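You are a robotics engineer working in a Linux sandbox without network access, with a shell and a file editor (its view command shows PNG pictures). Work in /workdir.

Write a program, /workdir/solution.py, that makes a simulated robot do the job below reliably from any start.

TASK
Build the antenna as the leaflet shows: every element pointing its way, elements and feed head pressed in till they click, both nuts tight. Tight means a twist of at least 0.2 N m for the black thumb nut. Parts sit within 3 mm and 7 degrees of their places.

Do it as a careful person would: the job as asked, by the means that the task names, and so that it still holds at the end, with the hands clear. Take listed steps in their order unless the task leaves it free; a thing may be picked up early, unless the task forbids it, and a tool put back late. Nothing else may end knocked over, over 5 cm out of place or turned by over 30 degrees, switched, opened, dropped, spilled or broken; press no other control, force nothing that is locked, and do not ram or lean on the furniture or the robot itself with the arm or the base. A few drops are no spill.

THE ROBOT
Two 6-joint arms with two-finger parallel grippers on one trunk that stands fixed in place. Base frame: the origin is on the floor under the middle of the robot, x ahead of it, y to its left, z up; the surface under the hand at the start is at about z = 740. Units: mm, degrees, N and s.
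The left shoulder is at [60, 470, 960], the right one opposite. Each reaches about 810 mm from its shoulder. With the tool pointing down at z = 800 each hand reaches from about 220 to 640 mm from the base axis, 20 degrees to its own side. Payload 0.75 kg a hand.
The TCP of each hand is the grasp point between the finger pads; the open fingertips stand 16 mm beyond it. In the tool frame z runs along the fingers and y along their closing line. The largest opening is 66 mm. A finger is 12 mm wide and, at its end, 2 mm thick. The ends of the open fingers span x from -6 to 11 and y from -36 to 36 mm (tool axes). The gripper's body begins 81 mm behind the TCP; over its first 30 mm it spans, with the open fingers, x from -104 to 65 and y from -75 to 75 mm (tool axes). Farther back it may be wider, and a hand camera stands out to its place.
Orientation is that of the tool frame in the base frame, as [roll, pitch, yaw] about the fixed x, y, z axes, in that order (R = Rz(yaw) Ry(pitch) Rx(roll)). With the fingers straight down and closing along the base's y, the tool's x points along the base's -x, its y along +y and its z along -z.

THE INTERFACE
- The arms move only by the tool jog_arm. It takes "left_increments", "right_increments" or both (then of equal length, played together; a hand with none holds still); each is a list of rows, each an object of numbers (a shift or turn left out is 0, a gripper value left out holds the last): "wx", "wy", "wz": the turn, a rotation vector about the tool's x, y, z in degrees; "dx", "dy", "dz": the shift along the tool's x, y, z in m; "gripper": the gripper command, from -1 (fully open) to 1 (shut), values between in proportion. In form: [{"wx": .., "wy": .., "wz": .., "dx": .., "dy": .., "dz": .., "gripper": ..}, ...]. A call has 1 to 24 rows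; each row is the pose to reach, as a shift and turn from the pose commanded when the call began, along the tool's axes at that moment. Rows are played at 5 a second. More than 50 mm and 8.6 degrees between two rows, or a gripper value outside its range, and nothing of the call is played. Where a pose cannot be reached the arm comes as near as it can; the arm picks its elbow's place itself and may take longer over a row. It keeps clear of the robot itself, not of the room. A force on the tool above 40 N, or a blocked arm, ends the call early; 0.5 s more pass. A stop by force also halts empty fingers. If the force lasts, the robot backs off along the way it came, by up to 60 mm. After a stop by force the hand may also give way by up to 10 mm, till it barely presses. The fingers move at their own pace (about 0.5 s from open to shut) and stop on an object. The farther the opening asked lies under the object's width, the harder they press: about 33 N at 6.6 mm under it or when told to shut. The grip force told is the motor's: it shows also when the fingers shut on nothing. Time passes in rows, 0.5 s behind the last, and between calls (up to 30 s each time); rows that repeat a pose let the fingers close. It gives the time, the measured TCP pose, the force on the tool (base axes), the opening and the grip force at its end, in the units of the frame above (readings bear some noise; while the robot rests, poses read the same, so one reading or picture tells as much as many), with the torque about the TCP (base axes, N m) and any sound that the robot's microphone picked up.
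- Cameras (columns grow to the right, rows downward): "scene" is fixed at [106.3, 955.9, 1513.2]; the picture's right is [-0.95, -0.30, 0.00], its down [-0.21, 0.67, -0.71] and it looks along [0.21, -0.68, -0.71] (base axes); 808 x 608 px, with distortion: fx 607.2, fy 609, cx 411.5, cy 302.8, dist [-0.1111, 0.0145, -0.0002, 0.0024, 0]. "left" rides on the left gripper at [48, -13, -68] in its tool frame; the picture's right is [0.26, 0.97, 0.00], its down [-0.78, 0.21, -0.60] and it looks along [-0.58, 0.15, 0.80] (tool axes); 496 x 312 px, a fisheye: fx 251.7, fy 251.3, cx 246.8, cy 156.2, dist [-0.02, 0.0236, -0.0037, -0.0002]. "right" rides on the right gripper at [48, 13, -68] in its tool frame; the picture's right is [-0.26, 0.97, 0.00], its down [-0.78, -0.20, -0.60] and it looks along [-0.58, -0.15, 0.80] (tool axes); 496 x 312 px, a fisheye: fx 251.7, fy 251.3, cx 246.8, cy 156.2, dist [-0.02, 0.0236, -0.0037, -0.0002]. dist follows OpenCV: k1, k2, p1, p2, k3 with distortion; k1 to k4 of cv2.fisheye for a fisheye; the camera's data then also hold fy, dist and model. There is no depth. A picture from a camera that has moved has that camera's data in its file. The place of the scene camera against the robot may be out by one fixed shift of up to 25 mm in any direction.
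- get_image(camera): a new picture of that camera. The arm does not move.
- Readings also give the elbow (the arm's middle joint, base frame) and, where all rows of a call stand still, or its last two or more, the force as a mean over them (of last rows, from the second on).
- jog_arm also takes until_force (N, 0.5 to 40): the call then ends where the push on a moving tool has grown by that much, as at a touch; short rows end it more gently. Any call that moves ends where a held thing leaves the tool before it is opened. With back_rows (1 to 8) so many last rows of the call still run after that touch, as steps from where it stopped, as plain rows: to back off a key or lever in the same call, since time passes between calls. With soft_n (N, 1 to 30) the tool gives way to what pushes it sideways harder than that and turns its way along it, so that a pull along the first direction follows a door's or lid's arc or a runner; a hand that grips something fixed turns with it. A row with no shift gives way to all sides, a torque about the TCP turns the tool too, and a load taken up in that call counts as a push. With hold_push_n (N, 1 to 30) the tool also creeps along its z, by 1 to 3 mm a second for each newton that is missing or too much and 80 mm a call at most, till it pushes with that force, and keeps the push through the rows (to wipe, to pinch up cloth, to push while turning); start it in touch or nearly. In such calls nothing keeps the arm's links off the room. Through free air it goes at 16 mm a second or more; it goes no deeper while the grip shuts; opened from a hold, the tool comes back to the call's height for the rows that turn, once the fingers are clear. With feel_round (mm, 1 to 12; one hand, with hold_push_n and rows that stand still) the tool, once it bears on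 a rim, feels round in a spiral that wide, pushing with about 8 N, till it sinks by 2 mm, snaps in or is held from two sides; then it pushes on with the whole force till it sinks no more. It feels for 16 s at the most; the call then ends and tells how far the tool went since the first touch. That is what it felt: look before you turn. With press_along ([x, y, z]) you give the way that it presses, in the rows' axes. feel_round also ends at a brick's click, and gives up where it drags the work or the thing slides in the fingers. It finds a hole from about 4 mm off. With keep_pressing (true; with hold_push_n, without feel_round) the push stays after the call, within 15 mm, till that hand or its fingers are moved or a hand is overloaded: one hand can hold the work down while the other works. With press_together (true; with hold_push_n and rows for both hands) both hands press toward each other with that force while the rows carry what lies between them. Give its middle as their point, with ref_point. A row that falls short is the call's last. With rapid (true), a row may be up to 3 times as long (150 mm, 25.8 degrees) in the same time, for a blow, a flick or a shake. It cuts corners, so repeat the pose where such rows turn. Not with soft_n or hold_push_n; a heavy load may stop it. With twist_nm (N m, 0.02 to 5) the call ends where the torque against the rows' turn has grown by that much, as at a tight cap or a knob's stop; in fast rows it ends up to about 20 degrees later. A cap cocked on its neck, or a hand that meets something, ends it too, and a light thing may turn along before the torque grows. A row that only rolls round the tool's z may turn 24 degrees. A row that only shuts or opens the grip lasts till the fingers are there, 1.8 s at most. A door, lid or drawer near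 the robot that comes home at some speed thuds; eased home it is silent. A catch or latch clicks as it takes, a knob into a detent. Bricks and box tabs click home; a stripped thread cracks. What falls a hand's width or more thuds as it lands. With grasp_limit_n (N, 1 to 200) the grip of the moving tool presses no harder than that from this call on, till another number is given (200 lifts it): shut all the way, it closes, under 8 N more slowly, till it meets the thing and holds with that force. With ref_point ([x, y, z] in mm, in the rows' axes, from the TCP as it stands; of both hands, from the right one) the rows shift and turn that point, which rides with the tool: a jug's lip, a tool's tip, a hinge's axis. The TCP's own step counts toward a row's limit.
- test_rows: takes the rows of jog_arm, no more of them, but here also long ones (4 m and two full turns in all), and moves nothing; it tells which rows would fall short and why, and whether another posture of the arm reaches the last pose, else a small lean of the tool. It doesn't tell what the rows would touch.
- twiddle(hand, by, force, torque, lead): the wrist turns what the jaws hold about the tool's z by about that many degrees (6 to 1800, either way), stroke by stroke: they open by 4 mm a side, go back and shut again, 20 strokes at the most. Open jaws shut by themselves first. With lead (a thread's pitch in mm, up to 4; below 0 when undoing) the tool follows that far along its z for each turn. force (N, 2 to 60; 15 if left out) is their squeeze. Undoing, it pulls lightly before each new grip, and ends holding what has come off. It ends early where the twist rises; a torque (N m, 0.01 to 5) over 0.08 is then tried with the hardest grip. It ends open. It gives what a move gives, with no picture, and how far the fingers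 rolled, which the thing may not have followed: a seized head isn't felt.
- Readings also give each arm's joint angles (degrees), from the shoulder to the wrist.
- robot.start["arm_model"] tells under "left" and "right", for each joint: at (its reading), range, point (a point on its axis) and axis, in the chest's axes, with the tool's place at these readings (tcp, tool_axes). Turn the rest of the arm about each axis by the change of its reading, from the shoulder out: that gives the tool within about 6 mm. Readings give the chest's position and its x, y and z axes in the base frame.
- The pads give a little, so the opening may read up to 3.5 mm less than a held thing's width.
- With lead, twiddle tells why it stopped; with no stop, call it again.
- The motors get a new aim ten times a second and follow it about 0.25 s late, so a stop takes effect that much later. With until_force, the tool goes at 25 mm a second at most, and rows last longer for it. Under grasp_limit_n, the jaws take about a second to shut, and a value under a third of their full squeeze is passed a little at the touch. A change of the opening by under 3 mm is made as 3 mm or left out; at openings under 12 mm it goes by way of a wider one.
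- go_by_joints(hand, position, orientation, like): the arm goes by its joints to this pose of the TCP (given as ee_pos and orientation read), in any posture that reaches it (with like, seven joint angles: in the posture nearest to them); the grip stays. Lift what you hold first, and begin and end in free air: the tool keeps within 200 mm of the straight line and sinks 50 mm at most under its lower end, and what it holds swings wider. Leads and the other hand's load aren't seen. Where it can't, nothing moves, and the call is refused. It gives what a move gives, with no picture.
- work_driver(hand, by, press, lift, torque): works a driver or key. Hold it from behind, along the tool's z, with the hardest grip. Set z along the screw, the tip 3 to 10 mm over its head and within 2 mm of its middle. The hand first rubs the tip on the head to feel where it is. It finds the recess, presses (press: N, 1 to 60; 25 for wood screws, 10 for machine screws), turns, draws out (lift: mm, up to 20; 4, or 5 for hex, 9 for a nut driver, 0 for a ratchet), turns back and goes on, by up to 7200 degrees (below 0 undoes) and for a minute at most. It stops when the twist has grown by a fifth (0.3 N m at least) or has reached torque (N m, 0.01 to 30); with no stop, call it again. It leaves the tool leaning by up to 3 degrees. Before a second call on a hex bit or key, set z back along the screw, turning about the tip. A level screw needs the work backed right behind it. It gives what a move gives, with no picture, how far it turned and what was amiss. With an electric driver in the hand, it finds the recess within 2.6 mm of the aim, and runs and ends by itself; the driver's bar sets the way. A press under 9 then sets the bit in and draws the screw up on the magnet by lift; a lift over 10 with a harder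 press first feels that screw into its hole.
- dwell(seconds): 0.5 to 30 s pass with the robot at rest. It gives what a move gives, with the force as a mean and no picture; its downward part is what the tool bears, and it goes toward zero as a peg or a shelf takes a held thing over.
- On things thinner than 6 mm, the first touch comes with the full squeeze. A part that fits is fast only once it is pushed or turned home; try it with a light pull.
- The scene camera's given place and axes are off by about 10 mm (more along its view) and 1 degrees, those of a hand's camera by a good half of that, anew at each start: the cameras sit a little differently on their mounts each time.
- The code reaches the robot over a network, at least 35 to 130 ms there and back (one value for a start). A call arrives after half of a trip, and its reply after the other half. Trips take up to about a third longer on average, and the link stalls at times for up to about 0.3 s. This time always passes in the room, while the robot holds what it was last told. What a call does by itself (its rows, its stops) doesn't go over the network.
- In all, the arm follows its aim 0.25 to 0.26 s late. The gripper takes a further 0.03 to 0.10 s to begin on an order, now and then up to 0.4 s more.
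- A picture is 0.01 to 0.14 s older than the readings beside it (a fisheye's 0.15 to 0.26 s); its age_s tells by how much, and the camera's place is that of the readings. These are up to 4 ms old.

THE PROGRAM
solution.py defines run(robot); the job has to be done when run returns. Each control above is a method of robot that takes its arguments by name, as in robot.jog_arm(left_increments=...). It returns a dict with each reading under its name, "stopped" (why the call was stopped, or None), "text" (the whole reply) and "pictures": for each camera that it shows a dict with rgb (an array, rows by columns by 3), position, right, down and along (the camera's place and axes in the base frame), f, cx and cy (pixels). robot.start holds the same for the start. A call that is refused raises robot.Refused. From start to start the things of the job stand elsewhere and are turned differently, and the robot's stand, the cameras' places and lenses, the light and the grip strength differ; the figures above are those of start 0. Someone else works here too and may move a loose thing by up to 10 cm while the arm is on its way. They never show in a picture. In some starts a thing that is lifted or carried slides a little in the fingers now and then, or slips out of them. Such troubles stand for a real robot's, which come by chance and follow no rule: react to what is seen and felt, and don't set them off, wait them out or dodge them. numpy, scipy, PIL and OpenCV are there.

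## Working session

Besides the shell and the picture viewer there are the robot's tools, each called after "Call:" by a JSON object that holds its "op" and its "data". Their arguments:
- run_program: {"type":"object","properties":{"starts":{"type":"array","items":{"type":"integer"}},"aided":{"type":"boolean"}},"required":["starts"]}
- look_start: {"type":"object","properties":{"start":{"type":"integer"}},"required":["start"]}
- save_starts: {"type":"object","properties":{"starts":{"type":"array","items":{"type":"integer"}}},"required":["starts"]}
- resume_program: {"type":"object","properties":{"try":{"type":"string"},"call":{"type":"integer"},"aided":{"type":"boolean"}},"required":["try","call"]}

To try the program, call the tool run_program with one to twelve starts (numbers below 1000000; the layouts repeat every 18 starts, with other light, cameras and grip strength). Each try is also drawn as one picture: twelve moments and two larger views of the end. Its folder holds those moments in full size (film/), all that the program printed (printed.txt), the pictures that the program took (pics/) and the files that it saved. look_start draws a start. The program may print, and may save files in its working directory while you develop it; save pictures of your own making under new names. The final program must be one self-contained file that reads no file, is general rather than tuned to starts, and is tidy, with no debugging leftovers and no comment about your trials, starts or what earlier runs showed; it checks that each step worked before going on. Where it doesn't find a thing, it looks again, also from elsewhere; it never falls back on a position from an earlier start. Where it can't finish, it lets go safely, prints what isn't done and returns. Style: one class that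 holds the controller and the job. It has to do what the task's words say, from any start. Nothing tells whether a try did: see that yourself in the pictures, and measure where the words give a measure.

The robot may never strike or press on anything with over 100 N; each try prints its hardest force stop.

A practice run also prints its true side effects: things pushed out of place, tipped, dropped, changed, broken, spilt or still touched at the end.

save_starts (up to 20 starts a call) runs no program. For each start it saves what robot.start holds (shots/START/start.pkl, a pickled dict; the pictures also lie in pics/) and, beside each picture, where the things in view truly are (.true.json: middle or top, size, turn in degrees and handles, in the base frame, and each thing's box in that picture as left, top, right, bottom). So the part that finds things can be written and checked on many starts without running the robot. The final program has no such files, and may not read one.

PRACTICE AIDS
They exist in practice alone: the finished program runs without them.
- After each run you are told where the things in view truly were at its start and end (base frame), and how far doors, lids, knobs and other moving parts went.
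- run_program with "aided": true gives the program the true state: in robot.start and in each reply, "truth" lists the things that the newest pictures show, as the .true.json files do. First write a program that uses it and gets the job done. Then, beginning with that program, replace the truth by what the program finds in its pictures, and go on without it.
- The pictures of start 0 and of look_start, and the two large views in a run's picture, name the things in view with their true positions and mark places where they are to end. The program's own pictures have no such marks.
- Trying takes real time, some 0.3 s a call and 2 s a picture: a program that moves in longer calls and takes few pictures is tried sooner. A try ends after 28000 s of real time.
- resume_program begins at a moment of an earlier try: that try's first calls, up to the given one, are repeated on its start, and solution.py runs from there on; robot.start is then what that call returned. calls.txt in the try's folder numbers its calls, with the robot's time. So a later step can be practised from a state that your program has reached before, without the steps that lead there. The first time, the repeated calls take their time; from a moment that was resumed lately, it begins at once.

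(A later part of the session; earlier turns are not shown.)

```bash
cd /workdir; ls -R runs | head -60; grep -E "^(move|left_ee|left_ori|left_contact|/|left_joint)" runs/002_start0/printed.txt; cat runs/002_start0/calls.txt
```

```text
runs:
002_start0

runs/002_start0:
calls.txt
film
film.png
log.pkl
pics
printed.txt
solution.py

runs/002_start0/film:
00_0s.png
01_0s.png
02_5s.png
03_5s.png
04_5s.png
05_12s.png
06_12s.png
07_16s.png
08_16s.png
09_16s.png
10_16s.png
11_16s.png

runs/002_start0/pics:
000_left.json
000_left.png
000_right.json
000_right.png
000_scene.json
000_scene.png
002_left.json
002_left.png
004_left.json
004_left.png
007_left.json
007_left.png
009_left.json
009_left.png
011_left.json
011_left.png
013_left.json
013_left.png
016_left.json
016_left.png
018_left.json
018_left.png
020_left.json
020_left.png
021_scene.json
021_scene.png
/workdir/runs/002_start0 2 ['Refused', 'start']
move [560, 200, 980] 9 real 1.34 None []
left_ee_pos: [557.1, 199.1, 985.0]
left_orientation: [-179.4, 9.6, -179.9]
left_contact_force: [-9.7, 5.6, -3.6]
left_joint angles: [30.1, 39.7, 0.0, 44.7, -4.3, 87.0, 30.1]
move [620, 260, 930] 4 real 0.83 None []
left_ee_pos: [619.5, 260.3, 927.7]
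left_orientation: [179.9, 10.0, -179.9]
left_contact_force: [-11.4, 4.1, -1.5]
left_joint angles: [21.8, 49.0, 0.0, 38.6, -3.8, 83.2, 22.0]
move [620, 130, 930] 5 real 0.77 None []
left_ee_pos: [622.8, 222.1, 929.2]
left_orientation: [180.0, 10.4, 179.9]
left_contact_force: [-6.6, 3.6, -0.8]
left_joint angles: [25.2, 60.1, 0.0, 16.9, -4.4, 93.6, 24.5]
move [620, 200, 860] 3 real 0.77 None []
left_ee_pos: [621.5, 199.6, 863.5]
left_orientation: [-179.8, 10.3, -179.8]
left_contact_force: [1.1, -1.8, 0.4]
left_joint angles: [27.2, 61.0, 0.0, 27.8, -4.6, 82.1, 27.5]
move [620, 280, 860] 3 real 0.75 None []
left_ee_pos: [615.0, 281.3, 832.4]
left_orientation: [179.1, 7.7, 179.9]
left_contact_force: [12.9, -4.4, -1.0]
left_joint angles: [20.0, 51.0, 0.0, 52.8, -3.7, 69.2, 21.0]
move [620, 120, 860] 6 real 0.88 None []
left_ee_pos: [620.8, 183.4, 872.6]
left_orientation: [-179.5, 10.9, 179.9]
left_contact_force: [-5.8, 3.4, 0.7]
left_joint angles: [28.5, 66.0, 0.0, 16.2, -4.7, 88.0, 28.1]
move [500, 200, 950] 6 real 1.05 None []
left_ee_pos: [500.9, 197.3, 930.4]
left_orientation: [178.8, -20.9, -179.7]
left_contact_force: [11.3, -5.9, 0.0]
left_joint angles: [28.4, 58.1, 0.0, 22.6, 10.0, 118.1, 31.7]
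move [450, 300, 850] 5 real 0.95 None []
left_ee_pos: [449.0, 298.4, 857.8]
left_orientation: [-179.4, -0.5, -179.8]
left_contact_force: [6.3, -2.7, -2.1]
left_joint angles: [23.5, 22.6, 0.0, 98.9, 0.9, 58.8, 23.2]
move [450, 100, 850] 7 real 1.49 None []
left_ee_pos: [451.0, 102.1, 861.3]
left_orientation: [-179.6, 1.6, 179.9]
left_contact_force: [-6.4, 6.7, -0.4]
left_joint angles: [43.5, 41.6, 0.0, 64.7, -0.8, 72.3, 43.7]
1 2.4 s jog_arm
2 2.5 s get_image
3 4.0 s jog_arm
4 4.1 s get_image
5 5.4 s jog_arm
6 5.5 s get_image
7 6.7 s jog_arm
8 6.9 s get_image
9 8.1 s jog_arm
10 8.2 s get_image
11 9.8 s jog_arm
12 9.9 s get_image
13 11.7 s jog_arm
14 11.8 s get_image
15 13.6 s jog_arm
16 13.7 s get_image
17 15.7 s jog_arm
18 15.9 s get_image
19 16.0 s get_image
```

```bash
cd /workdir; python -c "
import cv2, numpy as np
ims=[cv2.rotate(cv2.imread(f'runs/002_start0/pics/{i:03d}_left.png'),cv2.ROTATE_180) for i in [2,4,7,9,11,13]]
ims=[cv2.resize(i,None,fx=2,fy=2,interpolation=cv2.INTER_CUBIC) for i in ims]
cv2.imwrite('v/a.png', np.vstack([np.hstack(ims[0:2]),np.hstack(ims[2:4]),np.hstack(ims[4:6])]))
ims=[cv2.imread(f'runs/002_start0/pics/{i:03d}_left.png') for i in [16,18,20]]
ims=[cv2.resize(i,None,fx=2,fy=2,interpolation=cv2.INTER_CUBIC) for i in ims]
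cv2.imwrite('v/b.png', np.vstack(ims))
"
```

```text
(no output)
```

View /workdir/v/a.png

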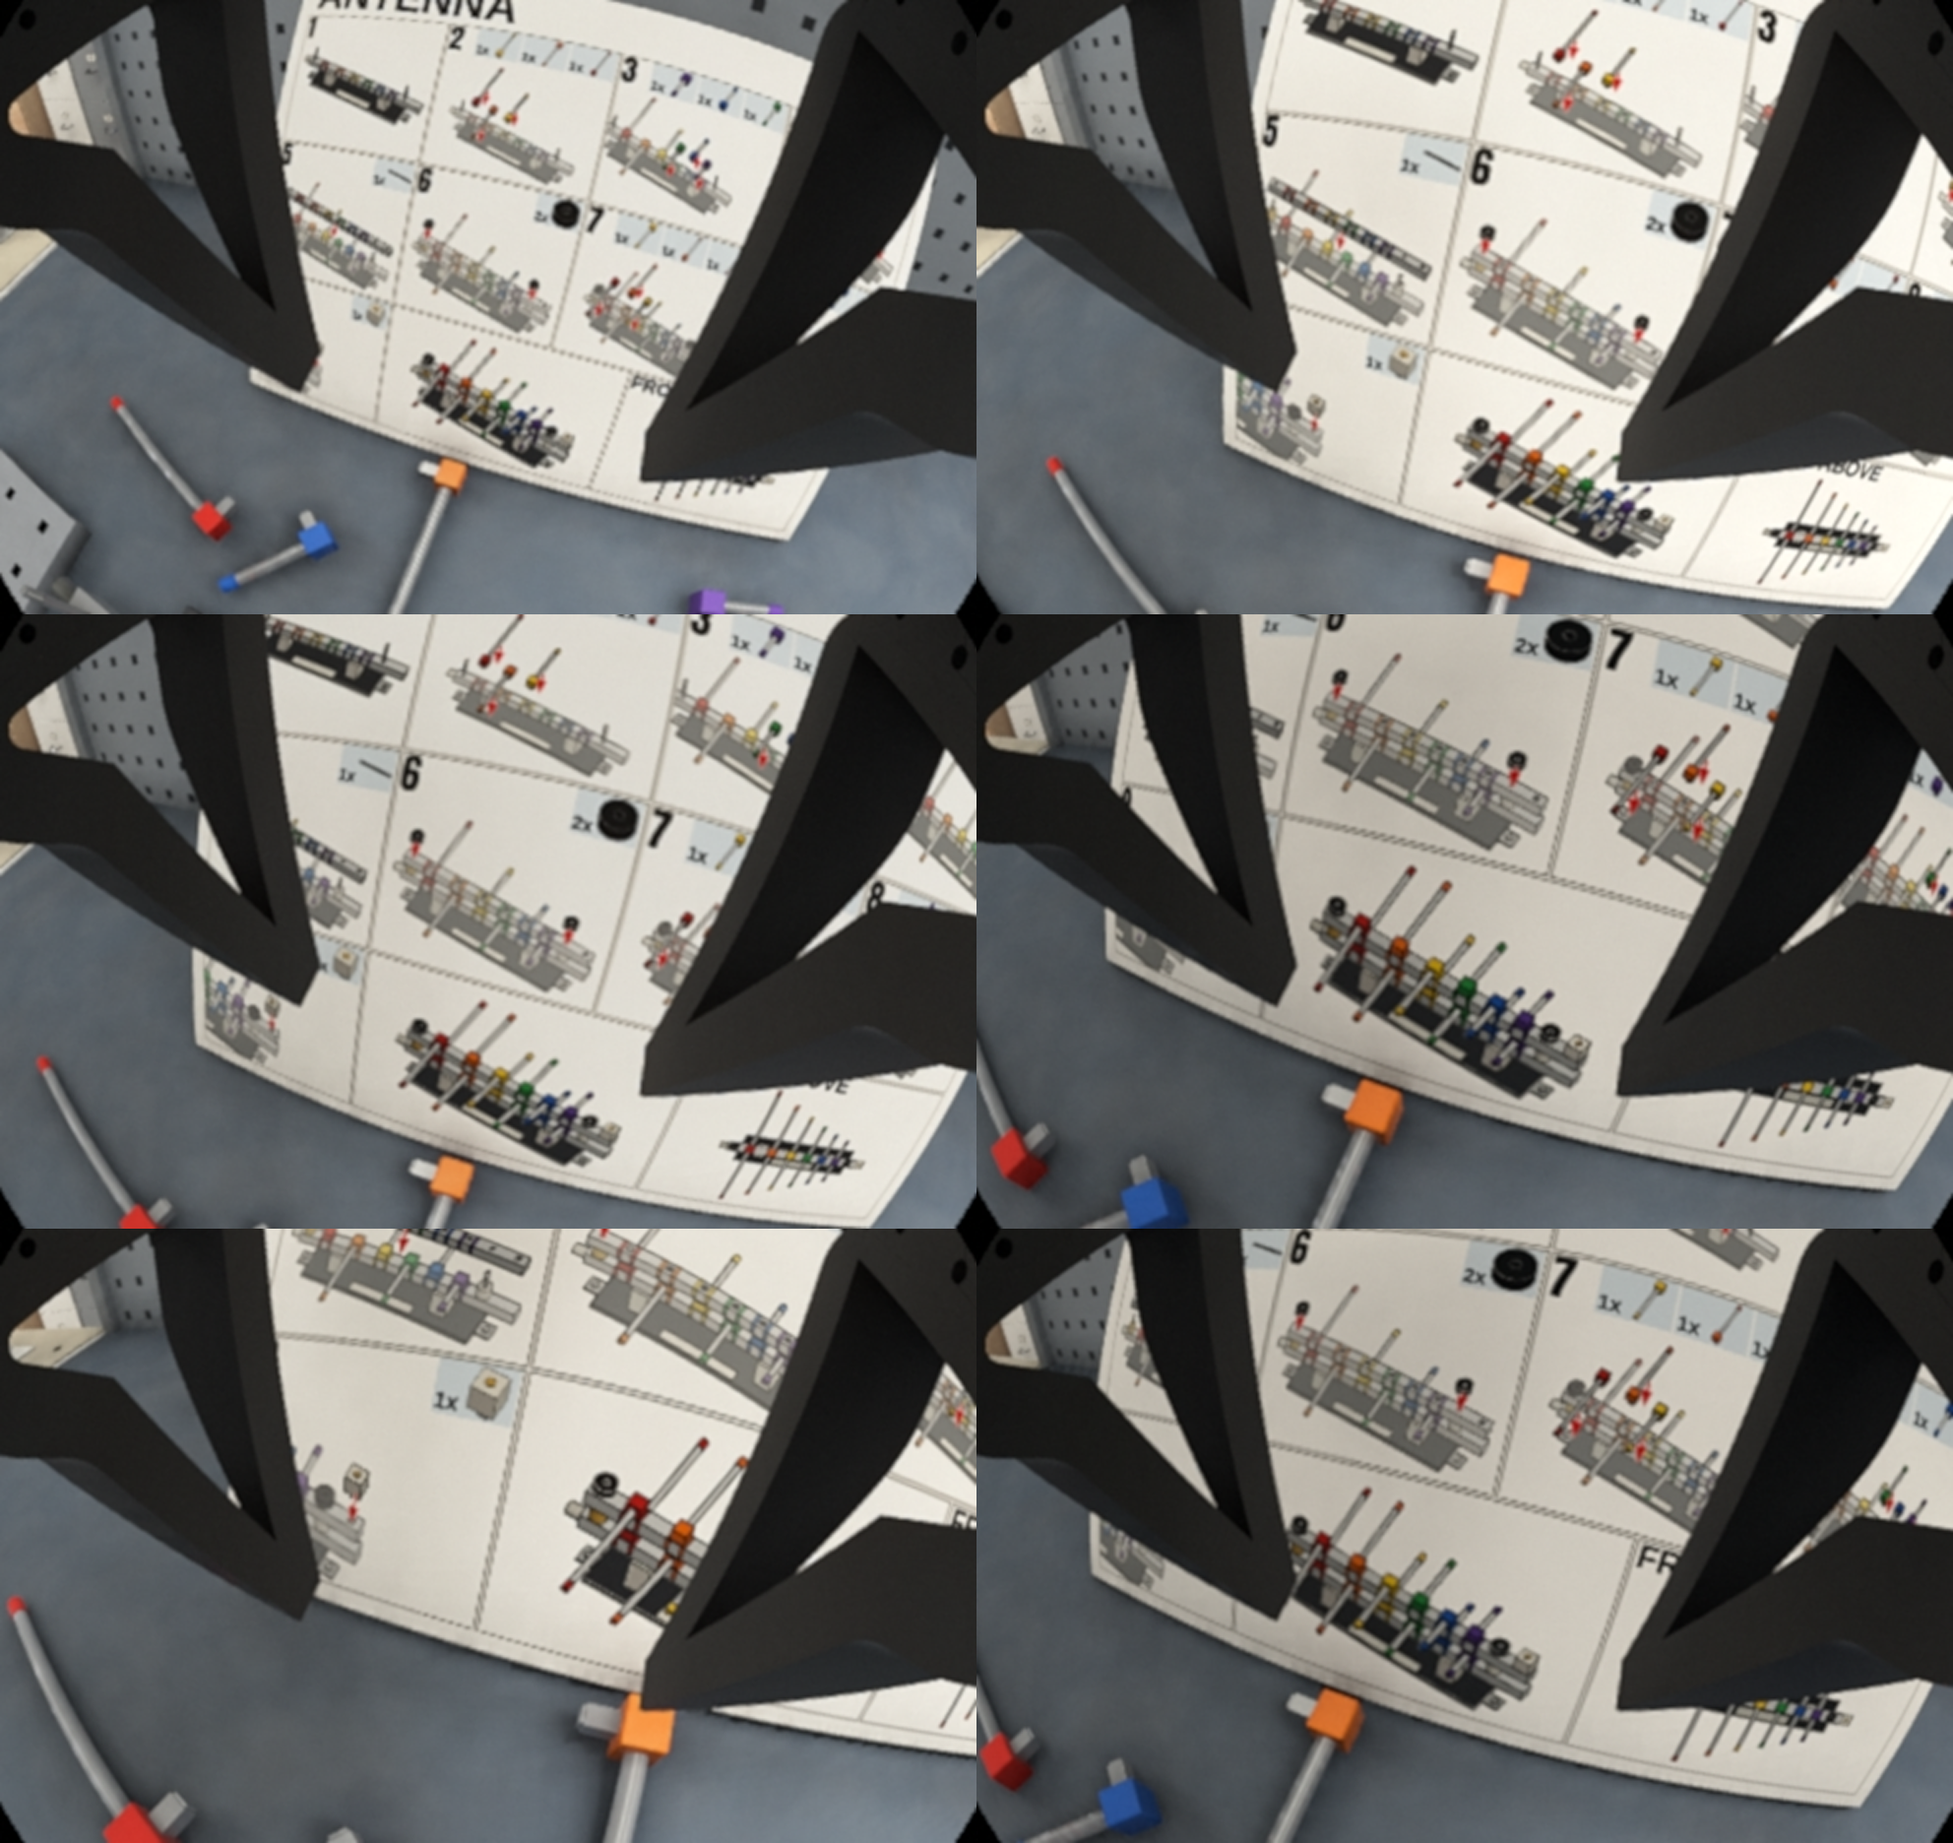

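View /workdir/v/b.png

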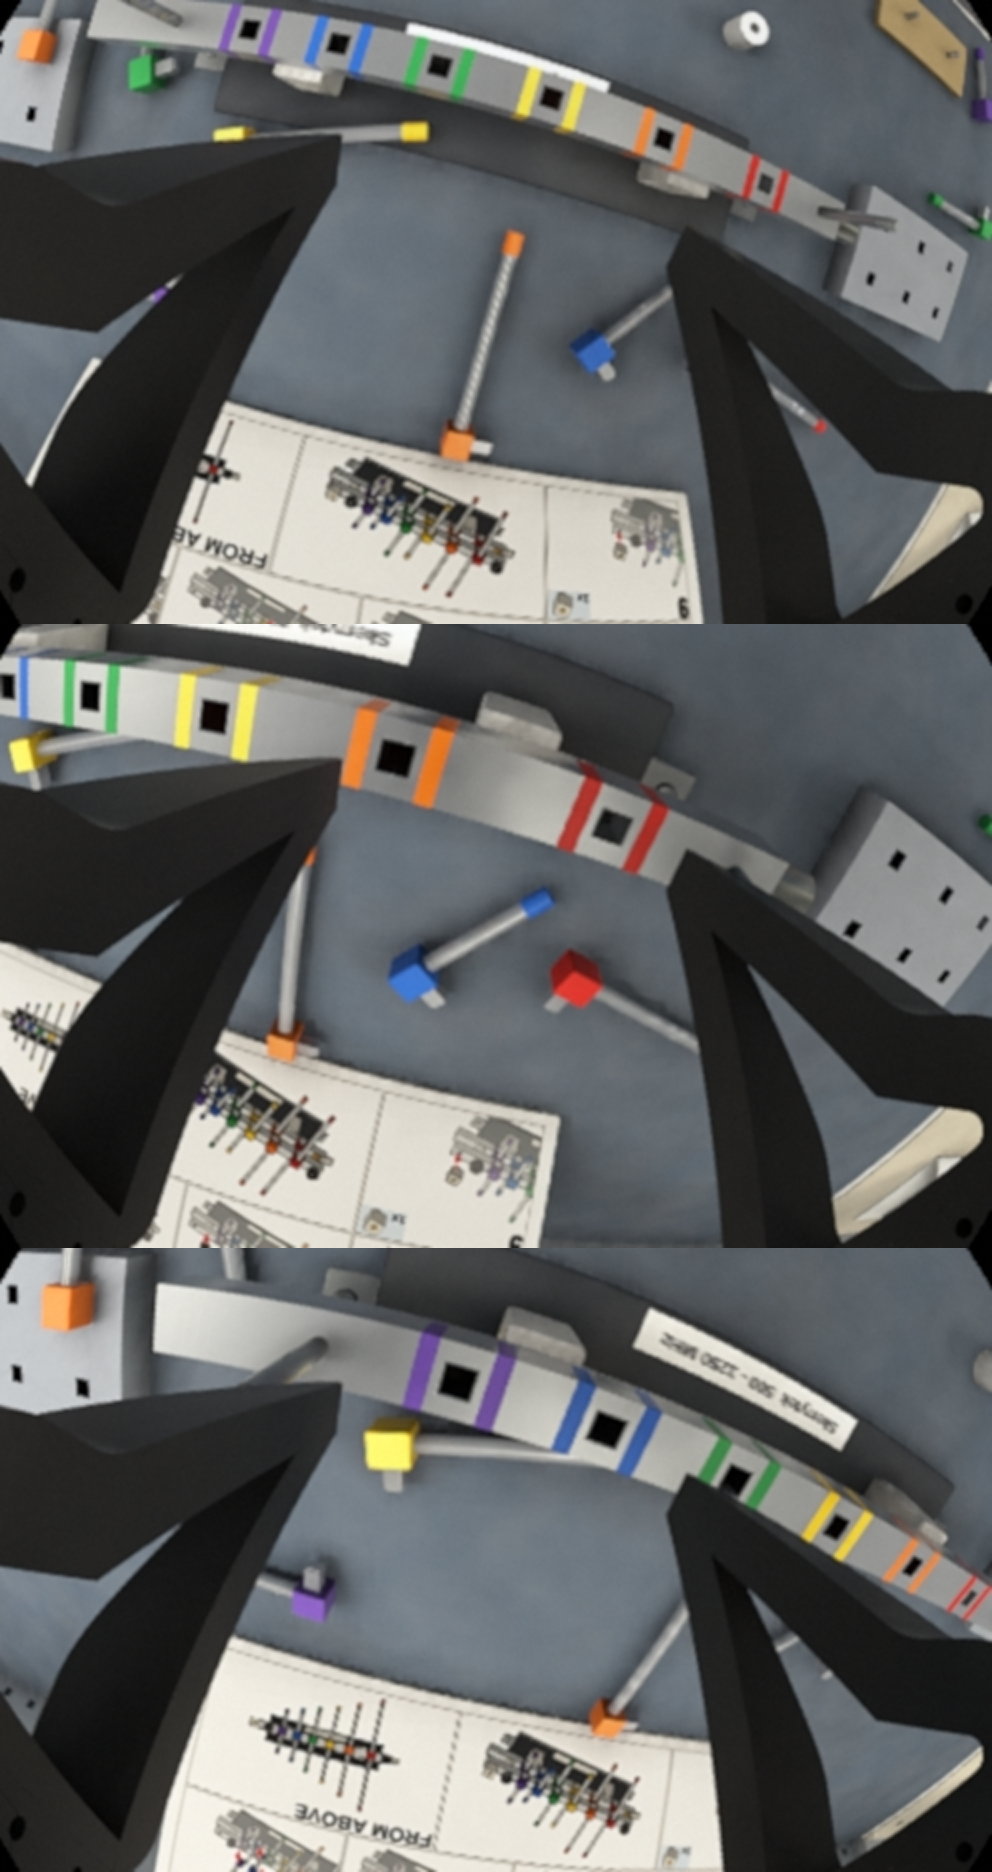

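```bash
mkdir -p /workdir/dev; cd /workdir; cat > dev/kin.py <<'EOF'
import numpy as np
from scipy.spatial.transform import Rotation as Rot
L1,L2,L3,BEND=305.94,300.0,199.7,11.31
SH={'left':np.array([60.,470,960]),'right':np.array([60.,-470,960])}
def Rx(a): a=np.radians(a);c,s=np.cos(a),np.sin(a);return np.array([[1,0,0],[0,c,-s],[0,s,c]])
def Ry(a): a=np.radians(a);c,s=np.cos(a),np.sin(a);return np.array([[c,0,s],[0,1,0],[-s,0,c]])
def Rz(a): a=np.radians(a);c,s=np.cos(a),np.sin(a);return np.array([[c,-s,0],[s,c,0],[0,0,1]])
def T(R=None,p=(0,0,0)):
    M=np.eye(4)
    if R is not None: M[:3,:3]=R
    M[:3,3]=p; return M
inv=np.linalg.inv
DOWN=np.diag([-1.,1,-1])
def fk(h,q):
    az,a,b,c,d,e=q
    R=Rz(az); p=SH[h]+R@Ry(a+BEND)@[0,0,L1]
    R=R@Ry(a+b); p=p+R@[0,0,L2]
    R=R@Rz(c)@Ry(d)@Rz(e)
    return T(R,p+R@[0,0,L3])
def ik(h,M,like=None):
    W=M[:3,3]-L3*M[:3,2]-SH[h]
    az=np.degrees(np.arctan2(W[1],W[0])); r=np.hypot(W[0],W[1]); D=np.linalg.norm(W)
    if D>L1+L2: return None
    el=np.arccos((D*D-L1*L1-L2*L2)/(2*L1*L2))
    a=np.degrees(np.arctan2(r,W[2])-np.arctan2(L2*np.sin(el),L1+L2*np.cos(el)))-BEND; b=np.degrees(el)+BEND
    Q=(Rz(az)@Ry(a+b)).T@M[:3,:3]
    d=np.degrees(np.arccos(np.clip(Q[2,2],-1,1))); c=np.degrees(np.arctan2(Q[1,2],Q[0,2])); e=np.degrees(np.arctan2(Q[2,1],-Q[2,0]))
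    w=lambda x:(x+180)%360-180
    s=[np.array([az,a,b,c,d,e]),np.array([az,a,b,w(c+180),-d,w(e+180)])]
    if like is None: like=np.zeros(6)
    return min(s,key=lambda x:abs(x[3]-like[3]))
def pose(r,h): return T(Rot.from_euler('xyz',r[h+'_orientation'],degrees=True).as_matrix(),r[h+'_ee_pos'])
def joints(r,h):
    q=np.array(r[h+'_joint angles'])[[0,1,3,4,5,6]]
    return q*([-1,1,1,-1,1,-1] if h=='left' else [1,1,1,1,1,1])
def diff(A,B):
    return np.r_[B[:3,3]-A[:3,3],Rot.from_matrix(B[:3,:3]@A[:3,:3].T).as_rotvec(degrees=True)]
EOF
cat > dev/rig.py <<'EOF'
import numpy as np, time, pickle
from kin import *
np.set_printoptions(precision=2,suppress=True,linewidth=200)
class Rig:
    def __init__(s,robot):
        s.robot=robot; s.r=robot.start; s.cmd={h:pose(s.r,h) for h in SH}; s.log=[]
    def rows(s,h,M,step=30,turn=6):
        D=inv(s.cmd[h])@M; d=D[:3,3]; w=Rot.from_matrix(D[:3,:3]).as_rotvec(degrees=True)
        n=int(max(1,np.ceil(np.linalg.norm(d)/step),np.ceil(np.linalg.norm(w)/turn)))
        return d,w,n
    def move(s,h,M,step=30,turn=6,hold=0,g=None,**kw):
        while True:
            d,w,n=s.rows(h,M,step,turn); m=min(n,24-hold)
            ks=list(range(1,m+1))+[m]*hold
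            rows=[dict(dx=d[0]*k/n/1000,dy=d[1]*k/n/1000,dz=d[2]*k/n/1000,wx=w[0]*k/n,wy=w[1]*k/n,wz=w[2]*k/n) for k in ks]
            if g is not None:
                for r in rows: r['gripper']=g
            s.r=s.robot.jog_arm(**{h+'_increments':rows},**kw)
            s.cmd[h]=s.cmd[h]@T(Rot.from_rotvec(w*m/n,degrees=True).as_matrix(),d*m/n)
            if s.r['stopped']: print('STOPPED',s.r['stopped'])
            s.log.append(dict(kind='move',h=h,cmd=s.cmd[h].copy(),r={k:v for k,v in s.r.items() if k!='pictures'}))
            if m==n or s.r['stopped']: return s.r
    def shot(s,c,tag=''):
        r=s.robot.get_image(camera=c)
        s.log.append(dict(kind='shot',cam=c,pic=r['pictures'][c],r={k:v for k,v in s.r.items() if k!='pictures'},truth=r.get('truth'),tag=tag))
        return r['pictures'][c]
    def save(s): pickle.dump(s.log,open('log.pkl','wb'))
EOF
cd dev; python - <<'EOF'
from kin import *
import pickle
np.set_printoptions(precision=2,suppress=True)
s=pickle.load(open('../shots/0/start.pkl','rb'))
for h in SH:
    print(diff(pose(s,h),fk(h,joints(s,h))), ik(h,pose(s,h)), joints(s,h))
r={'left_ee_pos':[500.9, 197.3, 930.4],'left_orientation':[178.8, -20.9, -179.7],'left_joint angles': [28.4, 58.1, 0.0, 22.6, 10.0, 118.1, 31.7]}
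h='left';print(diff(pose(r,h),fk(h,joints(r,h))), ik(h,pose(r,h)), joints(r,h))
print(pickle.load(open('../runs/002_start0/log.pkl','rb'))[0][1].keys())
EOF
cd ..; cat > solution.py <<'EOF'
import sys; sys.path.insert(0,'/workdir/dev')
from rig import *
def run(robot):
    g=Rig(robot); h='left'
    rng=np.random.default_rng(0)
    def show(tag):
        qc=ik(h,g.cmd[h]); qm=ik(h,pose(g.r,h))
        print(tag,'t',g.r['t'],'qm',qm,'qm-qc',qm-qc,'pose',diff(g.cmd[h],pose(g.r,h)),'F',g.r[h+'_contact_force'])
    M=T(DOWN,[430,300,900]); g.move(h,M); show('start')
    g.r=robot.dwell(seconds=2); show('dwell')
    q0=ik(h,M)
    for j in range(6):
        for d in [3,2.5,2,1.5,1,.5,0,-.5,-1,-3,0,.2,.4,.6]:
            q=q0.copy(); q[j]+=d
            g.move(h,fk(h,q)); show(f'j{j} {d}')
    for step in [5,10,20,40]:
        g.move(h,T(DOWN,[430,300,980]),step=step); show('up %d'%step)
        g.r=robot.dwell(seconds=1); show('dwell')
        g.move(h,M,step=step); show('down %d'%step)
        g.r=robot.dwell(seconds=1); show('dwell')
    g.save()
EOF
```

```text
[ 0.25 -0.53 -0.37 -0.05  0.04  0.  ] [-51.61  14.99  75.38   0.06  90.34 -51.51] [-51.6  15.1  75.3  -0.   90.3 -51.5]
[ 0.32  0.39  0.17  0.08 -0.    0.1 ] [60.43 16.54 66.32 -0.04 97.81 60.42] [60.4 16.6 66.2  0.  97.8 60.3]
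[-0.09 -0.42 -0.73  0.02  0.09 -0.04] [-28.36  57.83  22.97  -9.95 117.92 -31.66] [-28.4  58.1  22.6 -10.  118.1 -31.7]
dict_keys(['stopped', 'text', 'taken', 'pictures'])
```

Call:
{"op": "run_program", "data": {"starts": [0,1]}}

```text
start 0: the program ran to its end; ended at 108 s after 102 calls; force stops 0; side effects: none; picture: runs/003_start0/film.png
truly, at the start (base frame, mm): upper boom middle [268.0, 174.0, 758.0], turned -90.0 degrees; red antenna element middle [568.0, 428.0, 747.0], turned 74.0 degrees; red antenna element middle [595.0, -278.0, 747.0], turned -4.0 degrees; orange antenna element middle [579.0, 236.0, 747.0], turned 180.0 degrees; orange antenna element middle [404.0, -77.0, 761.0], turned 89.0 degrees; yellow antenna element middle [206.0, 367.0, 747.0], turned -98.0 degrees; yellow antenna element middle [494.0, 118.0, 752.0], turned -75.0 degrees; green antenna element middle [369.0, 593.0, 747.0], turned -87.0 degrees; green antenna element middle [431.0, -7.0, 747.0], turned -158.0 degrees; blue antenna element middle [543.0, 315.0, 747.0], turned 141.0 degrees; blue antenna element middle [315.0, -173.0, 747.0], turned -91.0 degrees; purple antenna element middle [248.0, 598.0, 748.0], turned -170.0 degrees; purple antenna element middle [589.0, 21.0, 748.0], turned -87.0 degrees; brass spacer middle [258.0, 646.0, 750.0], turned -179.0 degrees; white spacer middle [352.0, 327.0, 750.0], turned 5.0 degrees; black thumb nut middle [260.0, -161.0, 756.0], turned 130.0 degrees
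truly, at the end (base frame, mm): upper boom middle [268.0, 174.0, 758.0], turned -90.0 degrees; red antenna element middle [568.0, 428.0, 747.0], turned 74.0 degrees; red antenna element middle [595.0, -278.0, 747.0], turned -4.0 degrees; orange antenna element middle [579.0, 236.0, 747.0], turned 180.0 degrees; orange antenna element middle [404.0, -77.0, 761.0], turned 89.0 degrees; yellow antenna element middle [206.0, 367.0, 747.0], turned -98.0 degrees; yellow antenna element middle [494.0, 118.0, 752.0], turned -75.0 degrees; green antenna element middle [369.0, 593.0, 747.0], turned -87.0 degrees; green antenna element middle [431.0, -7.0, 747.0], turned -158.0 degrees; blue antenna element middle [543.0, 315.0, 747.0], turned 141.0 degrees; blue antenna element middle [315.0, -173.0, 747.0], turned -91.0 degrees; purple antenna element middle [248.0, 598.0, 748.0], turned -170.0 degrees; purple antenna element middle [589.0, 21.0, 748.0], turned -87.0 degrees; brass spacer middle [258.0, 646.0, 750.0], turned -179.0 degrees; white spacer middle [352.0, 327.0, 750.0], turned 5.0 degrees; black thumb nut middle [260.0, -161.0, 756.0], turned 130.0 degrees
 1.7   -0.4 ] F [0.4, -0.8, -3.6]
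dwell t 82.0 qm [-24.32  11.86  92.28  -0.76  77.29 -23.75] qm-qc [ 0.36  1.26  0.52 -0.76 -0.36  0.93] pose [ -0.8    0.3  -11.6   -0.09   1.6   -0.4 ] F [0.0, -0.4, -3.9]
down 5 t 86.0 qm [-24.24  14.89 100.2   -0.83  64.13 -23.98] qm-qc [ 0.43 -0.69 -0.57 -0.83  0.48  0.7 ] pose [ 2.3 -0.5  7.6 -1.  -0.4  0.1] F [0.3, -0.8, 3.0]
dwell t 87.7 qm [-24.22  14.96 100.24  -0.88  64.11 -23.94] qm-qc [ 0.46 -0.61 -0.53 -0.88  0.46  0.74] pose [ 2.1 -0.4  6.9 -1.  -0.3  0.1] F [-0.1, -0.7, 2.0]
up 10 t 90.1 qm [-24.3   11.83  92.43  -0.85  77.34 -24.01] qm-qc [ 0.37  1.24  0.67 -0.85 -0.31  0.67] pose [ -1.7   0.5 -12.2  -0.1   1.8  -0.1] F [0.3, -0.1, -3.2]
dwell t 91.7 qm [-24.29  11.68  92.31  -0.9   77.48 -23.99] qm-qc [ 0.38  1.09  0.56 -0.9  -0.17  0.69] pose [ -1.7   0.4 -10.5  -0.2   1.7  -0.1] F [1.4, -0.7, -3.1]
down 10 t 94.2 qm [-24.25  14.8  100.48  -0.83  63.94 -23.99] qm-qc [ 0.43 -0.77 -0.29 -0.83  0.29  0.69] pose [ 1.5 -0.2  6.9 -1.  -0.4  0.1] F [1.1, -0.6, 1.8]
dwell t 95.8 qm [-24.2   14.87 100.55  -0.88  63.9  -23.92] qm-qc [ 0.47 -0.71 -0.22 -0.88  0.25  0.76] pose [ 1.3  0.1  6.1 -1.  -0.3  0.1] F [0.0, -0.3, 3.0]
up 20 t 97.4 qm [-24.13  11.99  92.05  -0.85  77.56 -24.03] qm-qc [ 0.55  1.4   0.29 -0.85 -0.09  0.64] pose [ -0.2   1.2 -11.4  -0.1   1.8   0.1] F [0.5, 0.2, -3.6]
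dwell t 99.0 qm [-24.05  11.98  91.87  -0.94  77.71 -23.94] qm-qc [ 0.63  1.39  0.11 -0.94  0.06  0.74] pose [  0.2   1.3 -10.4  -0.2   1.8   0.1] F [0.4, -0.9, -3.7]
down 20 t 100.7 qm [-24.07  14.89 100.26  -0.83  64.07 -24.01] qm-qc [ 0.61 -0.68 -0.51 -0.83  0.42  0.67] pose [ 2.7  0.7  7.3 -1.  -0.4  0.3] F [1.3, -0.9, 2.4]
dwell t 102.3 qm [-24.11  14.89 100.67  -0.88  63.76 -24.02] qm-qc [ 0.57 -0.69 -0.11 -0.88  0.11  0.65] pose [ 1.4  0.8  5.4 -1.  -0.3  0.3] F [0.1, 0.9, 2.3]
up 40 t 103.5 qm [-24.15  11.78  92.51  -0.94  77.28 -23.93] qm-qc [ 0.53  1.19  0.75 -0.94 -0.38  0.75] pose [ -1.5   1.3 -12.2  -0.2   1.8   0. ] F [0.3, -0.1, -3.9]
dwell t 105.2 qm [-24.11  11.72  92.27  -0.94  77.57 -23.9 ] qm-qc [ 0.57  1.13  0.51 -0.94 -0.08  0.78] pose [ -1.3   1.5 -10.6  -0.2   1.8   0. ] F [0.4, -0.2, -4.2]
down 40 t 106.4 qm [-24.13  14.76 100.02  -0.83  64.45 -23.97] qm-qc [ 0.55 -0.81 -0.76 -0.83  0.8   0.7 ] pose [ 2.7  0.2  9.4 -1.  -0.4  0.2] F [0.1, 0.6, 1.9]
dwell t 108.0 qm [-24.18  14.89 100.27  -0.87  64.16 -24.  ] qm-qc [ 0.5  -0.69 -0.5  -0.87  0.51  0.68] pose [ 2.   0.   7.3 -1.  -0.3  0.2] F [1.2, -0.7, 1.9]

start 1: the program ran to its end; ended at 98 s after 102 calls; force stops 0; side effects: none; picture: runs/003_start1/film.png
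truly, at the start (base frame, mm): upper boom middle [253.0, 264.0, 758.0], turned -94.0 degrees; red antenna element middle [391.0, 365.0, 747.0], turned 81.0 degrees; red antenna element middle [580.0, 53.0, 747.0], turned 6.0 degrees; orange antenna element middle [545.0, 524.0, 747.0], turned 91.0 degrees; orange antenna element middle [514.0, 143.0, 747.0], turned 86.0 degrees; yellow antenna element middle [410.0, 787.0, 747.0], turned 161.0 degrees; yellow antenna element middle [611.0, -137.0, 747.0], turned -28.0 degrees; green antenna element middle [353.0, 501.0, 747.0], turned 13.0 degrees; green antenna element middle [343.0, 64.0, 747.0], turned 154.0 degrees; blue antenna element middle [705.0, 652.0, 747.0], turned 109.0 degrees; blue antenna element middle [275.0, -145.0, 747.0], turned -9.0 degrees; purple antenna element middle [604.0, 679.0, 748.0], turned -140.0 degrees; purple antenna element middle [587.0, 163.0, 748.0], turned -160.0 degrees; brass spacer middle [590.0, 421.0, 750.0], turned -57.0 degrees; white spacer middle [570.0, 342.0, 750.0], turned 159.0 degrees; black thumb nut middle [440.0, 87.0, 748.0], turned -77.0 degrees
truly, at the end (base frame, mm): upper boom middle [253.0, 264.0, 758.0], turned -94.0 degrees; red antenna element middle [391.0, 365.0, 747.0], turned 81.0 degrees; red antenna element middle [580.0, 53.0, 747.0], turned 6.0 degrees; orange antenna element middle [545.0, 524.0, 747.0], turned 91.0 degrees; orange antenna element middle [514.0, 143.0, 747.0], turned 86.0 degrees; yellow antenna element middle [410.0, 787.0, 747.0], turned 161.0 degrees; yellow antenna element middle [611.0, -137.0, 747.0], turned -28.0 degrees; green antenna element middle [353.0, 501.0, 747.0], turned 13.0 degrees; green antenna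 element middle [343.0, 64.0, 747.0], turned 154.0 degrees; blue antenna element middle [705.0, 652.0, 747.0], turned 109.0 degrees; blue antenna element middle [275.0, -145.0, 747.0], turned -9.0 degrees; purple antenna element middle [604.0, 679.0, 748.0], turned -140.0 degrees; purple antenna element middle [587.0, 163.0, 748.0], turned -160.0 degrees; brass spacer middle [590.0, 421.0, 750.0], turned -57.0 degrees; white spacer middle [570.0, 342.0, 750.0], turned 159.0 degrees; black thumb nut middle [440.0, 87.0, 748.0], turned -77.0 degrees
.8    0.41   2.    -0.41] F [0.2, 0.1, -3.0]
dwell t 73.6 qm [-24.27  12.27  91.58  -0.41  78.05 -23.77] qm-qc [ 0.41  1.68 -0.18 -0.41  0.4   0.9 ] pose [  0.5    1.4  -11.     0.41   1.9   -0.41] F [0.4, -0.5, -3.0]
down 5 t 77.5 qm [-24.29  15.34  99.8   -0.42  64.47 -23.91] qm-qc [ 0.39 -0.24 -0.97 -0.42  0.83  0.77] pose [ 3.3  0.1  6.3 -0.5 -0.2 -0.2] F [0.7, 0.3, 2.3]
dwell t 79.0 qm [-24.29  15.34  99.95  -0.42  64.33 -23.91] qm-qc [ 0.38 -0.24 -0.83 -0.42  0.68  0.76] pose [ 3.   0.2  5.6 -0.5 -0.2 -0.2] F [0.2, 0.0, 2.5]
up 10 t 81.4 qm [-24.26  12.05  91.88  -0.47  77.83 -23.95] qm-qc [ 0.42  1.46  0.13 -0.47  0.18  0.73] pose [ -0.2   1.6 -11.    0.3   1.8  -0.2] F [0.2, -0.3, -3.7]
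dwell t 82.9 qm [-24.28  11.99  91.79  -0.43  77.89 -23.98] qm-qc [ 0.4   1.4   0.03 -0.43  0.24  0.7 ] pose [  0.    1.5 -10.1   0.3   1.7  -0.2] F [0.3, 0.3, -4.6]
down 10 t 85.3 qm [-24.38  15.05 100.07  -0.42  64.27 -24.1 ] qm-qc [ 0.29 -0.53 -0.7  -0.42  0.62  0.58] pose [ 2.5 -0.3  7.1 -0.6 -0.4 -0.1] F [0.5, -0.6, 2.1]
dwell t 86.9 qm [-24.38  15.09 100.1   -0.47  64.3  -24.08] qm-qc [ 0.3  -0.49 -0.68 -0.47  0.65  0.6 ] pose [ 2.2 -0.3  6.7 -0.6 -0.3 -0.1] F [-0.5, -0.1, 1.8]
up 20 t 88.5 qm [-24.39  11.94  92.4   -0.43  77.34 -24.08] qm-qc [ 0.29  1.35  0.64 -0.43 -0.31  0.6 ] pose [ -1.2   1.2 -12.8   0.3   1.7  -0.2] F [0.7, -0.1, -3.4]
dwell t 90.0 qm [-24.39  11.91  92.14  -0.43  77.62 -24.08] qm-qc [ 0.29  1.32  0.39 -0.43 -0.03  0.59] pose [ -1.    1.1 -11.3   0.3   1.7  -0.2] F [1.2, -0.7, -2.8]
down 20 t 91.5 qm [-24.46  15.1  100.03  -0.42  64.26 -24.18] qm-qc [ 0.22 -0.47 -0.75 -0.42  0.61  0.5 ] pose [ 2.5 -0.9  6.9 -0.6 -0.4 -0.1] F [0.1, -0.1, 1.7]
dwell t 93.1 qm [-24.45  15.15 100.12  -0.47  64.2  -24.15] qm-qc [ 0.23 -0.42 -0.65 -0.47  0.56  0.53] pose [ 2.1 -0.8  6.1 -0.6 -0.3 -0.1] F [0.6, 0.1, 3.0]
up 40 t 94.2 qm [-24.33  12.04  92.33  -0.43  77.3  -24.02] qm-qc [ 0.35  1.45  0.57 -0.43 -0.35  0.66] pose [ -0.6   1.4 -13.2   0.3   1.7  -0.2] F [0.2, 0.1, -2.6]
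dwell t 95.8 qm [-24.3   12.02  92.08  -0.43  77.57 -23.99] qm-qc [ 0.38  1.43  0.33 -0.43 -0.08  0.68] pose [ -0.3   1.5 -11.8   0.3   1.7  -0.2] F [1.5, 0.4, -3.4]
down 40 t 96.9 qm [-24.32  14.79 100.08  -0.47  64.61 -24.02] qm-qc [ 0.36 -0.79 -0.69 -0.47  0.96  0.66] pose [ 1.7  0.4  8.9 -0.6 -0.3 -0.1] F [1.4, 0.5, 2.4]
dwell t 98.5 qm [-24.32  14.87 100.29  -0.47  64.32 -24.01] qm-qc [ 0.36 -0.7  -0.48 -0.47  0.67  0.66] pose [ 1.5  0.5  7.3 -0.6 -0.3 -0.1] F [0.7, 0.1, 1.8]
```

```bash
cd /workdir; ls -l --time-style=full-iso runs/003_start*/{solution.py,log.pkl} | awk '{print $7,$9}'; grep -E "^(j[0125]|start|dwell)" runs/003_start0/printed.txt | head -58 | sed -e 's/qm \[[^]]*\]//' | cut -c1-130
```

```text
11:34:35.740240592 runs/003_start0/log.pkl
11:32:56.649271830 runs/003_start0/solution.py
11:34:25.734659700 runs/003_start1/log.pkl
11:32:56.786343442 runs/003_start1/solution.py
start t 2.2  qm-qc [-0.08 -0.94 -0.49 -0.52  0.55 -0.06] pose [ 0.7 -2.8  9.  -0.8 -0.6  0.2] F [1.4, -0.8, 2.3]
dwell t 4.8  qm-qc [ 0.01 -0.9  -0.27 -0.57  0.38  0.07] pose [ 0.3 -2.   7.7 -0.8 -0.5  0.2] F [0.0, -0.5, 2.6]
j0 3 t 5.8  qm-qc [-0.06 -0.7  -0.24 -0.67  0.33  0.33] pose [-0.09 -2.7   6.1  -0.78 -0.34 -0.1 ] F [0.0, 0.7, 2.4]
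j0 2.5 t 6.6  qm-qc [ 0.08 -0.69 -0.14 -0.53 -0.05  0.02] pose [ 1.14 -1.6   5.6  -0.77 -0.64  0.3 ] F [2.8, -1.0, 3.1]
j0 2 t 7.5  qm-qc [ 0.31 -0.72 -0.01 -0.78 -0.14  0.15] pose [ 1.09 -0.72  5.2  -0.98 -0.54  0.5 ] F [-0.9, 0.4, 2.2]
j0 1.5 t 8.3  qm-qc [ 0.1  -0.59 -0.25 -0.47  0.09  0.01] pose [ 1.28 -1.34  5.4  -0.69 -0.52  0.3 ] F [-0.5, 0.9, 1.7]
j0 1 t 9.2  qm-qc [ 0.35 -0.63 -0.11 -0.72 -0.    0.17] pose [ 1.29 -0.28  5.   -0.89 -0.42  0.5 ] F [0.7, -0.1, 1.4]
j0 0.5 t 10.0  qm-qc [ 0.19 -0.59 -0.06 -0.48 -0.09  0.1 ] pose [ 1.13 -0.64  4.5  -0.69 -0.51  0.3 ] F [0.3, 0.7, 1.3]
j0 0 t 10.8  qm-qc [ 0.35 -0.53 -0.12 -0.62 -0.04  0.12] pose [ 1.5 -0.1  4.4 -0.8 -0.4  0.5] F [0.4, -0.1, 0.3]
j0 -0.5 t 11.7  qm-qc [ 0.31 -0.49 -0.17 -0.67  0.06  0.4 ] pose [ 1.2  -0.48  4.3  -0.8  -0.29  0.2 ] F [1.2, -0.6, 1.3]
j0 -1 t 12.5  qm-qc [ 0.29 -0.53 -0.07 -0.63 -0.1   0.27] pose [ 1.22 -0.47  4.1  -0.81 -0.39  0.3 ] F [-0.2, 0.5, 2.1]
j0 -3 t 13.3  qm-qc [ 0.3  -0.52  0.02 -0.67 -0.11  0.39] pose [ 0.7  -0.37  3.6  -0.81 -0.26  0.2 ] F [2.1, -0.4, 2.3]
j0 0 t 14.2  qm-qc [-0.18 -0.55  0.08 -0.67 -0.12  0.42] pose [-0.9 -3.3  3.6 -0.8 -0.3 -0.3] F [-0.2, 0.0, 0.6]
j0 0.2 t 15.0  qm-qc [-0.08 -0.52  0.07 -0.67 -0.15  0.42] pose [-0.49 -2.69  3.4  -0.8  -0.3  -0.2 ] F [0.2, 0.0, 1.7]
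j0 0.4 t 15.8  qm-qc [-0.13 -0.51  0.11 -0.67 -0.21  0.37] pose [-0.68 -2.99  3.1  -0.8  -0.3  -0.2 ] F [-1.1, -0.1, 1.7]
j0 0.6 t 16.7  qm-qc [-0.03 -0.54  0.16 -0.67 -0.22  0.37] pose [-0.56 -2.28  3.1  -0.8  -0.31 -0.1 ] F [-0.1, -0.4, 2.3]
j1 3 t 17.7  qm-qc [ 0.07 -0.76  0.12 -0.67 -0.32  0.39] pose [ 0.66 -2.04  4.83 -0.95 -0.63  0.01] F [-1.3, 0.6, 1.4]
j1 2.5 t 18.6  qm-qc [ 0.04 -0.22  0.16 -0.67 -0.18  0.35] pose [-0.77 -1.65  0.8  -0.64  0.03  0.  ] F [0.7, -0.9, 0.9]
j1 2 t 19.4  qm-qc [ 0.03  0.27  0.18 -0.67 -0.19  0.35] pose [-1.47 -1.38 -2.73 -0.44  0.48  0.  ] F [-0.7, -0.4, -1.2]
j1 1.5 t 20.2  qm-qc [ 0.02  0.75  0.2  -0.67 -0.18  0.34] pose [-2.15 -1.11 -6.16 -0.23  0.94 -0.  ] F [3.2, -2.4, -0.4]
j1 1 t 21.1  qm-qc [ 0.04  1.23  0.16 -0.66  0.09  0.35] pose [-3.29 -0.46 -9.4   0.08  1.59 -0.01] F [-0.5, 0.4, -3.2]
j1 0.5 t 21.9  qm-qc [ 0.03  1.73  0.07 -0.65  0.18  0.35] pose [ -3.61  -0.33 -12.55   0.29   2.05  -0.01] F [0.9, -0.4, -3.3]
j1 0 t 22.8  qm-qc [ 0.02  1.6   0.02 -0.68  0.19  0.43] pose [ -3.2  -0.7 -11.4   0.2   1.9  -0.1] F [1.7, -0.6, -1.9]
j1 -0.5 t 23.6  qm-qc [ 0.03  1.71  0.03 -0.59  0.17  0.4 ] pose [ -3.06  -0.39 -12.26   0.31   1.95  -0.1 ] F [0.4, -0.8, -3.2]
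j1 -1 t 24.4  qm-qc [ 0.06  1.54 -0.11 -0.67  0.18  0.56] pose [ -2.1   -0.89 -10.42   0.12   1.71  -0.2 ] F [3.0, -2.1, -2.6]
j1 -3 t 25.5  qm-qc [-0.    1.53  0.03 -0.5   0.02  0.13] pose [ -1.95  -0.82 -11.09   0.25   1.63   0.08] F [3.5, -2.2, -0.7]
j1 0 t 26.4  qm-qc [ 0.11 -0.91  0.   -0.69 -0.14  0.42] pose [ 0.7  -1.8   6.5  -1.   -0.7  -0.01] F [0.9, 0.0, 2.9]
j1 0.2 t 27.3  qm-qc [ 0.15 -0.68 -0.05 -0.67 -0.07  0.44] pose [ 0.69 -1.49  5.12 -0.88 -0.48 -0.  ] F [-1.6, 0.7, 1.5]
j1 0.4 t 28.1  qm-qc [ 0.14 -0.88 -0.01 -0.67 -0.11  0.44] pose [ 0.79 -1.58  6.34 -0.97 -0.66  0.  ] F [-0.5, -0.2, 1.8]
j1 0.6 t 28.9  qm-qc [ 0.13 -0.91  0.07 -0.67 -0.14  0.43] pose [ 0.49 -1.47  6.16 -0.95 -0.65  0.  ] F [-1.5, 0.0, 0.9]
j2 3 t 29.8  qm-qc [ 0.2  -0.12 -0.25 -0.8  -0.1   0.58] pose [ 1.36 -1.83  1.91 -0.85 -0.13  0.01] F [2.1, -2.0, 1.4]
j2 2.5 t 30.7  qm-qc [ 0.09 -0.1   0.27 -0.55  0.08  0.26] pose [-2.07 -0.27 -0.49 -0.34  0.43  0.09] F [-3.1, 0.8, -1.1]
j2 2 t 31.5  qm-qc [ 0.17 -0.11  0.27 -0.6   0.23  0.45] pose [-2.4   0.28 -0.42 -0.34  0.58 -0.  ] F [-4.0, 2.4, -1.4]
j2 1.5 t 32.4  qm-qc [ 0.13 -0.14  0.65 -0.52 -0.03  0.37] pose [-3.6   0.82 -1.98 -0.23  0.64 -0.  ] F [-1.9, 1.5, -1.3]
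j2 1 t 33.2  qm-qc [ 0.13 -0.17  0.56 -0.59  0.02  0.4 ] pose [-3.28  0.46 -1.36 -0.32  0.59  0.  ] F [-3.2, 1.1, -1.1]
j2 0.5 t 34.1  qm-qc [ 0.08 -0.13  0.67 -0.51 -0.04  0.31] pose [-3.75  0.58 -2.17 -0.21  0.65  0.  ] F [-3.0, 1.5, -0.3]
j2 0 t 34.9  qm-qc [ 0.1  -0.11  0.6  -0.58 -0.06  0.36] pose [-3.3  0.3 -2.  -0.3  0.6  0. ] F [-2.3, 1.7, -0.9]
j2 -0.5 t 35.7  qm-qc [ 0.11 -0.17  0.67 -0.6  -0.03  0.38] pose [-3.73  0.51 -1.96 -0.29  0.65 -0.  ] F [-3.4, 1.6, -0.1]
j2 -1 t 36.6  qm-qc [ 0.08 -0.08  0.59 -0.52  0.06  0.31] pose [-3.64  0.51 -2.24 -0.18  0.71 -0.01] F [-4.0, 1.6, -1.6]
j2 -3 t 37.4  qm-qc [ 0.12 -0.06  0.6  -0.64  0.11  0.42] pose [-3.8   0.52 -2.53 -0.25  0.83 -0.04] F [-3.1, 1.7, -1.1]
j2 0 t 38.2  qm-qc [ 0.08 -0.14 -0.47 -0.72  0.09  0.39] pose [ 1.6 -2.6  3.2 -0.8 -0.2 -0. ] F [2.8, -0.5, 0.7]
j2 0.2 t 39.1  qm-qc [ 0.06 -0.13 -0.23 -0.65  0.01  0.25] pose [ 0.66 -2.09  2.04 -0.68 -0.08  0.1 ] F [2.5, -1.8, 2.0]
j2 0.4 t 39.9  qm-qc [ 0.07 -0.08 -0.47 -0.7   0.08  0.28] pose [ 1.62 -2.57  2.77 -0.77 -0.16  0.1 ] F [2.3, -0.7, 0.8]
j2 0.6 t 40.8  qm-qc [ 0.09 -0.07 -0.28 -0.74 -0.    0.32] pose [ 0.88 -2.26  1.8  -0.75 -0.05  0.11] F [2.6, -1.2, 0.5]
j5 3 t 65.1  qm-qc [ 0.25 -0.05  0.02 -0.79  0.19  0.5 ] pose [-0.9  -0.3   0.3  -0.58  0.43  0.1 ] F [-0.6, -0.8, 1.6]
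j5 2.5 t 65.9  qm-qc [ 0.28 -0.05  0.02 -0.85  0.05  0.85] pose [-0.5  -0.5   0.3  -0.69  0.33 -0.2 ] F [0.6, -0.3, 0.6]
j5 2 t 66.9  qm-qc [ 0.27 -0.05  0.02 -0.6   0.03  0.34] pose [-0.1   0.1   0.3  -0.49  0.22  0.2 ] F [-2.0, 1.0, 0.4]
j5 1.5 t 67.8  qm-qc [ 0.3  -0.07  0.04 -0.7  -0.02  0.71] pose [-0.1   0.    0.3  -0.59  0.22 -0.1 ] F [-1.9, 2.2, 0.2]
j5 1 t 68.7  qm-qc [ 0.38 -0.05 -0.   -1.06 -0.02  1.15] pose [-0.1  -0.6   0.4  -0.89  0.32 -0.3 ] F [-0.7, 0.6, 0.1]
j5 0.5 t 69.5  qm-qc [ 0.38 -0.04 -0.02 -0.95  0.02  1.1 ] pose [-0.   -0.3   0.4  -0.8   0.31 -0.3 ] F [-0.6, -0.1, -0.4]
j5 0 t 70.4  qm-qc [ 0.42 -0.02 -0.03 -0.85  0.04  1.1 ] pose [ 0.2  0.3  0.3 -0.7  0.3 -0.3] F [-2.0, 1.7, 0.1]
j5 -0.5 t 71.2  qm-qc [ 0.25 -0.04 -0.04 -0.85  0.06  0.83] pose [-0.3 -0.8  0.5 -0.7  0.3 -0.2] F [-2.1, 1.0, -0.4]
j5 -1 t 72.0  qm-qc [ 0.25 -0.08 -0.   -0.7   0.01  0.76] pose [-0.1  -0.4   0.6  -0.6   0.19 -0.2 ] F [-1.3, 0.2, -0.2]
j5 -3 t 73.0  qm-qc [ 0.33 -0.1   0.02 -0.95 -0.02  0.85] pose [-0.2  -0.6   0.6  -0.81  0.26 -0.1 ] F [0.3, -0.7, -0.2]
j5 0 t 73.8  qm-qc [ 0.35 -0.07 -0.   -0.8  -0.04  0.61] pose [ 0.2 -0.1  0.5 -0.7  0.2  0.1] F [2.5, -1.3, 1.2]
j5 0.2 t 74.7  qm-qc [ 0.3  -0.05 -0.01 -0.7  -0.01  0.31] pose [ 0.1 -0.1  0.4 -0.6  0.2  0.3] F [1.0, -0.7, 1.5]
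j5 0.4 t 75.5  qm-qc [ 0.3  -0.02 -0.05 -0.74  0.32  0.43] pose [-0.8  0.2  0.4 -0.5  0.5  0.2] F [-4.6, 1.8, -1.4]
j5 0.6 t 76.3  qm-qc [ 0.31 -0.06  0.01 -0.75  0.08  0.24] pose [-0.3  0.   0.4 -0.6  0.3  0.4] F [2.2, -1.4, 1.3]
```

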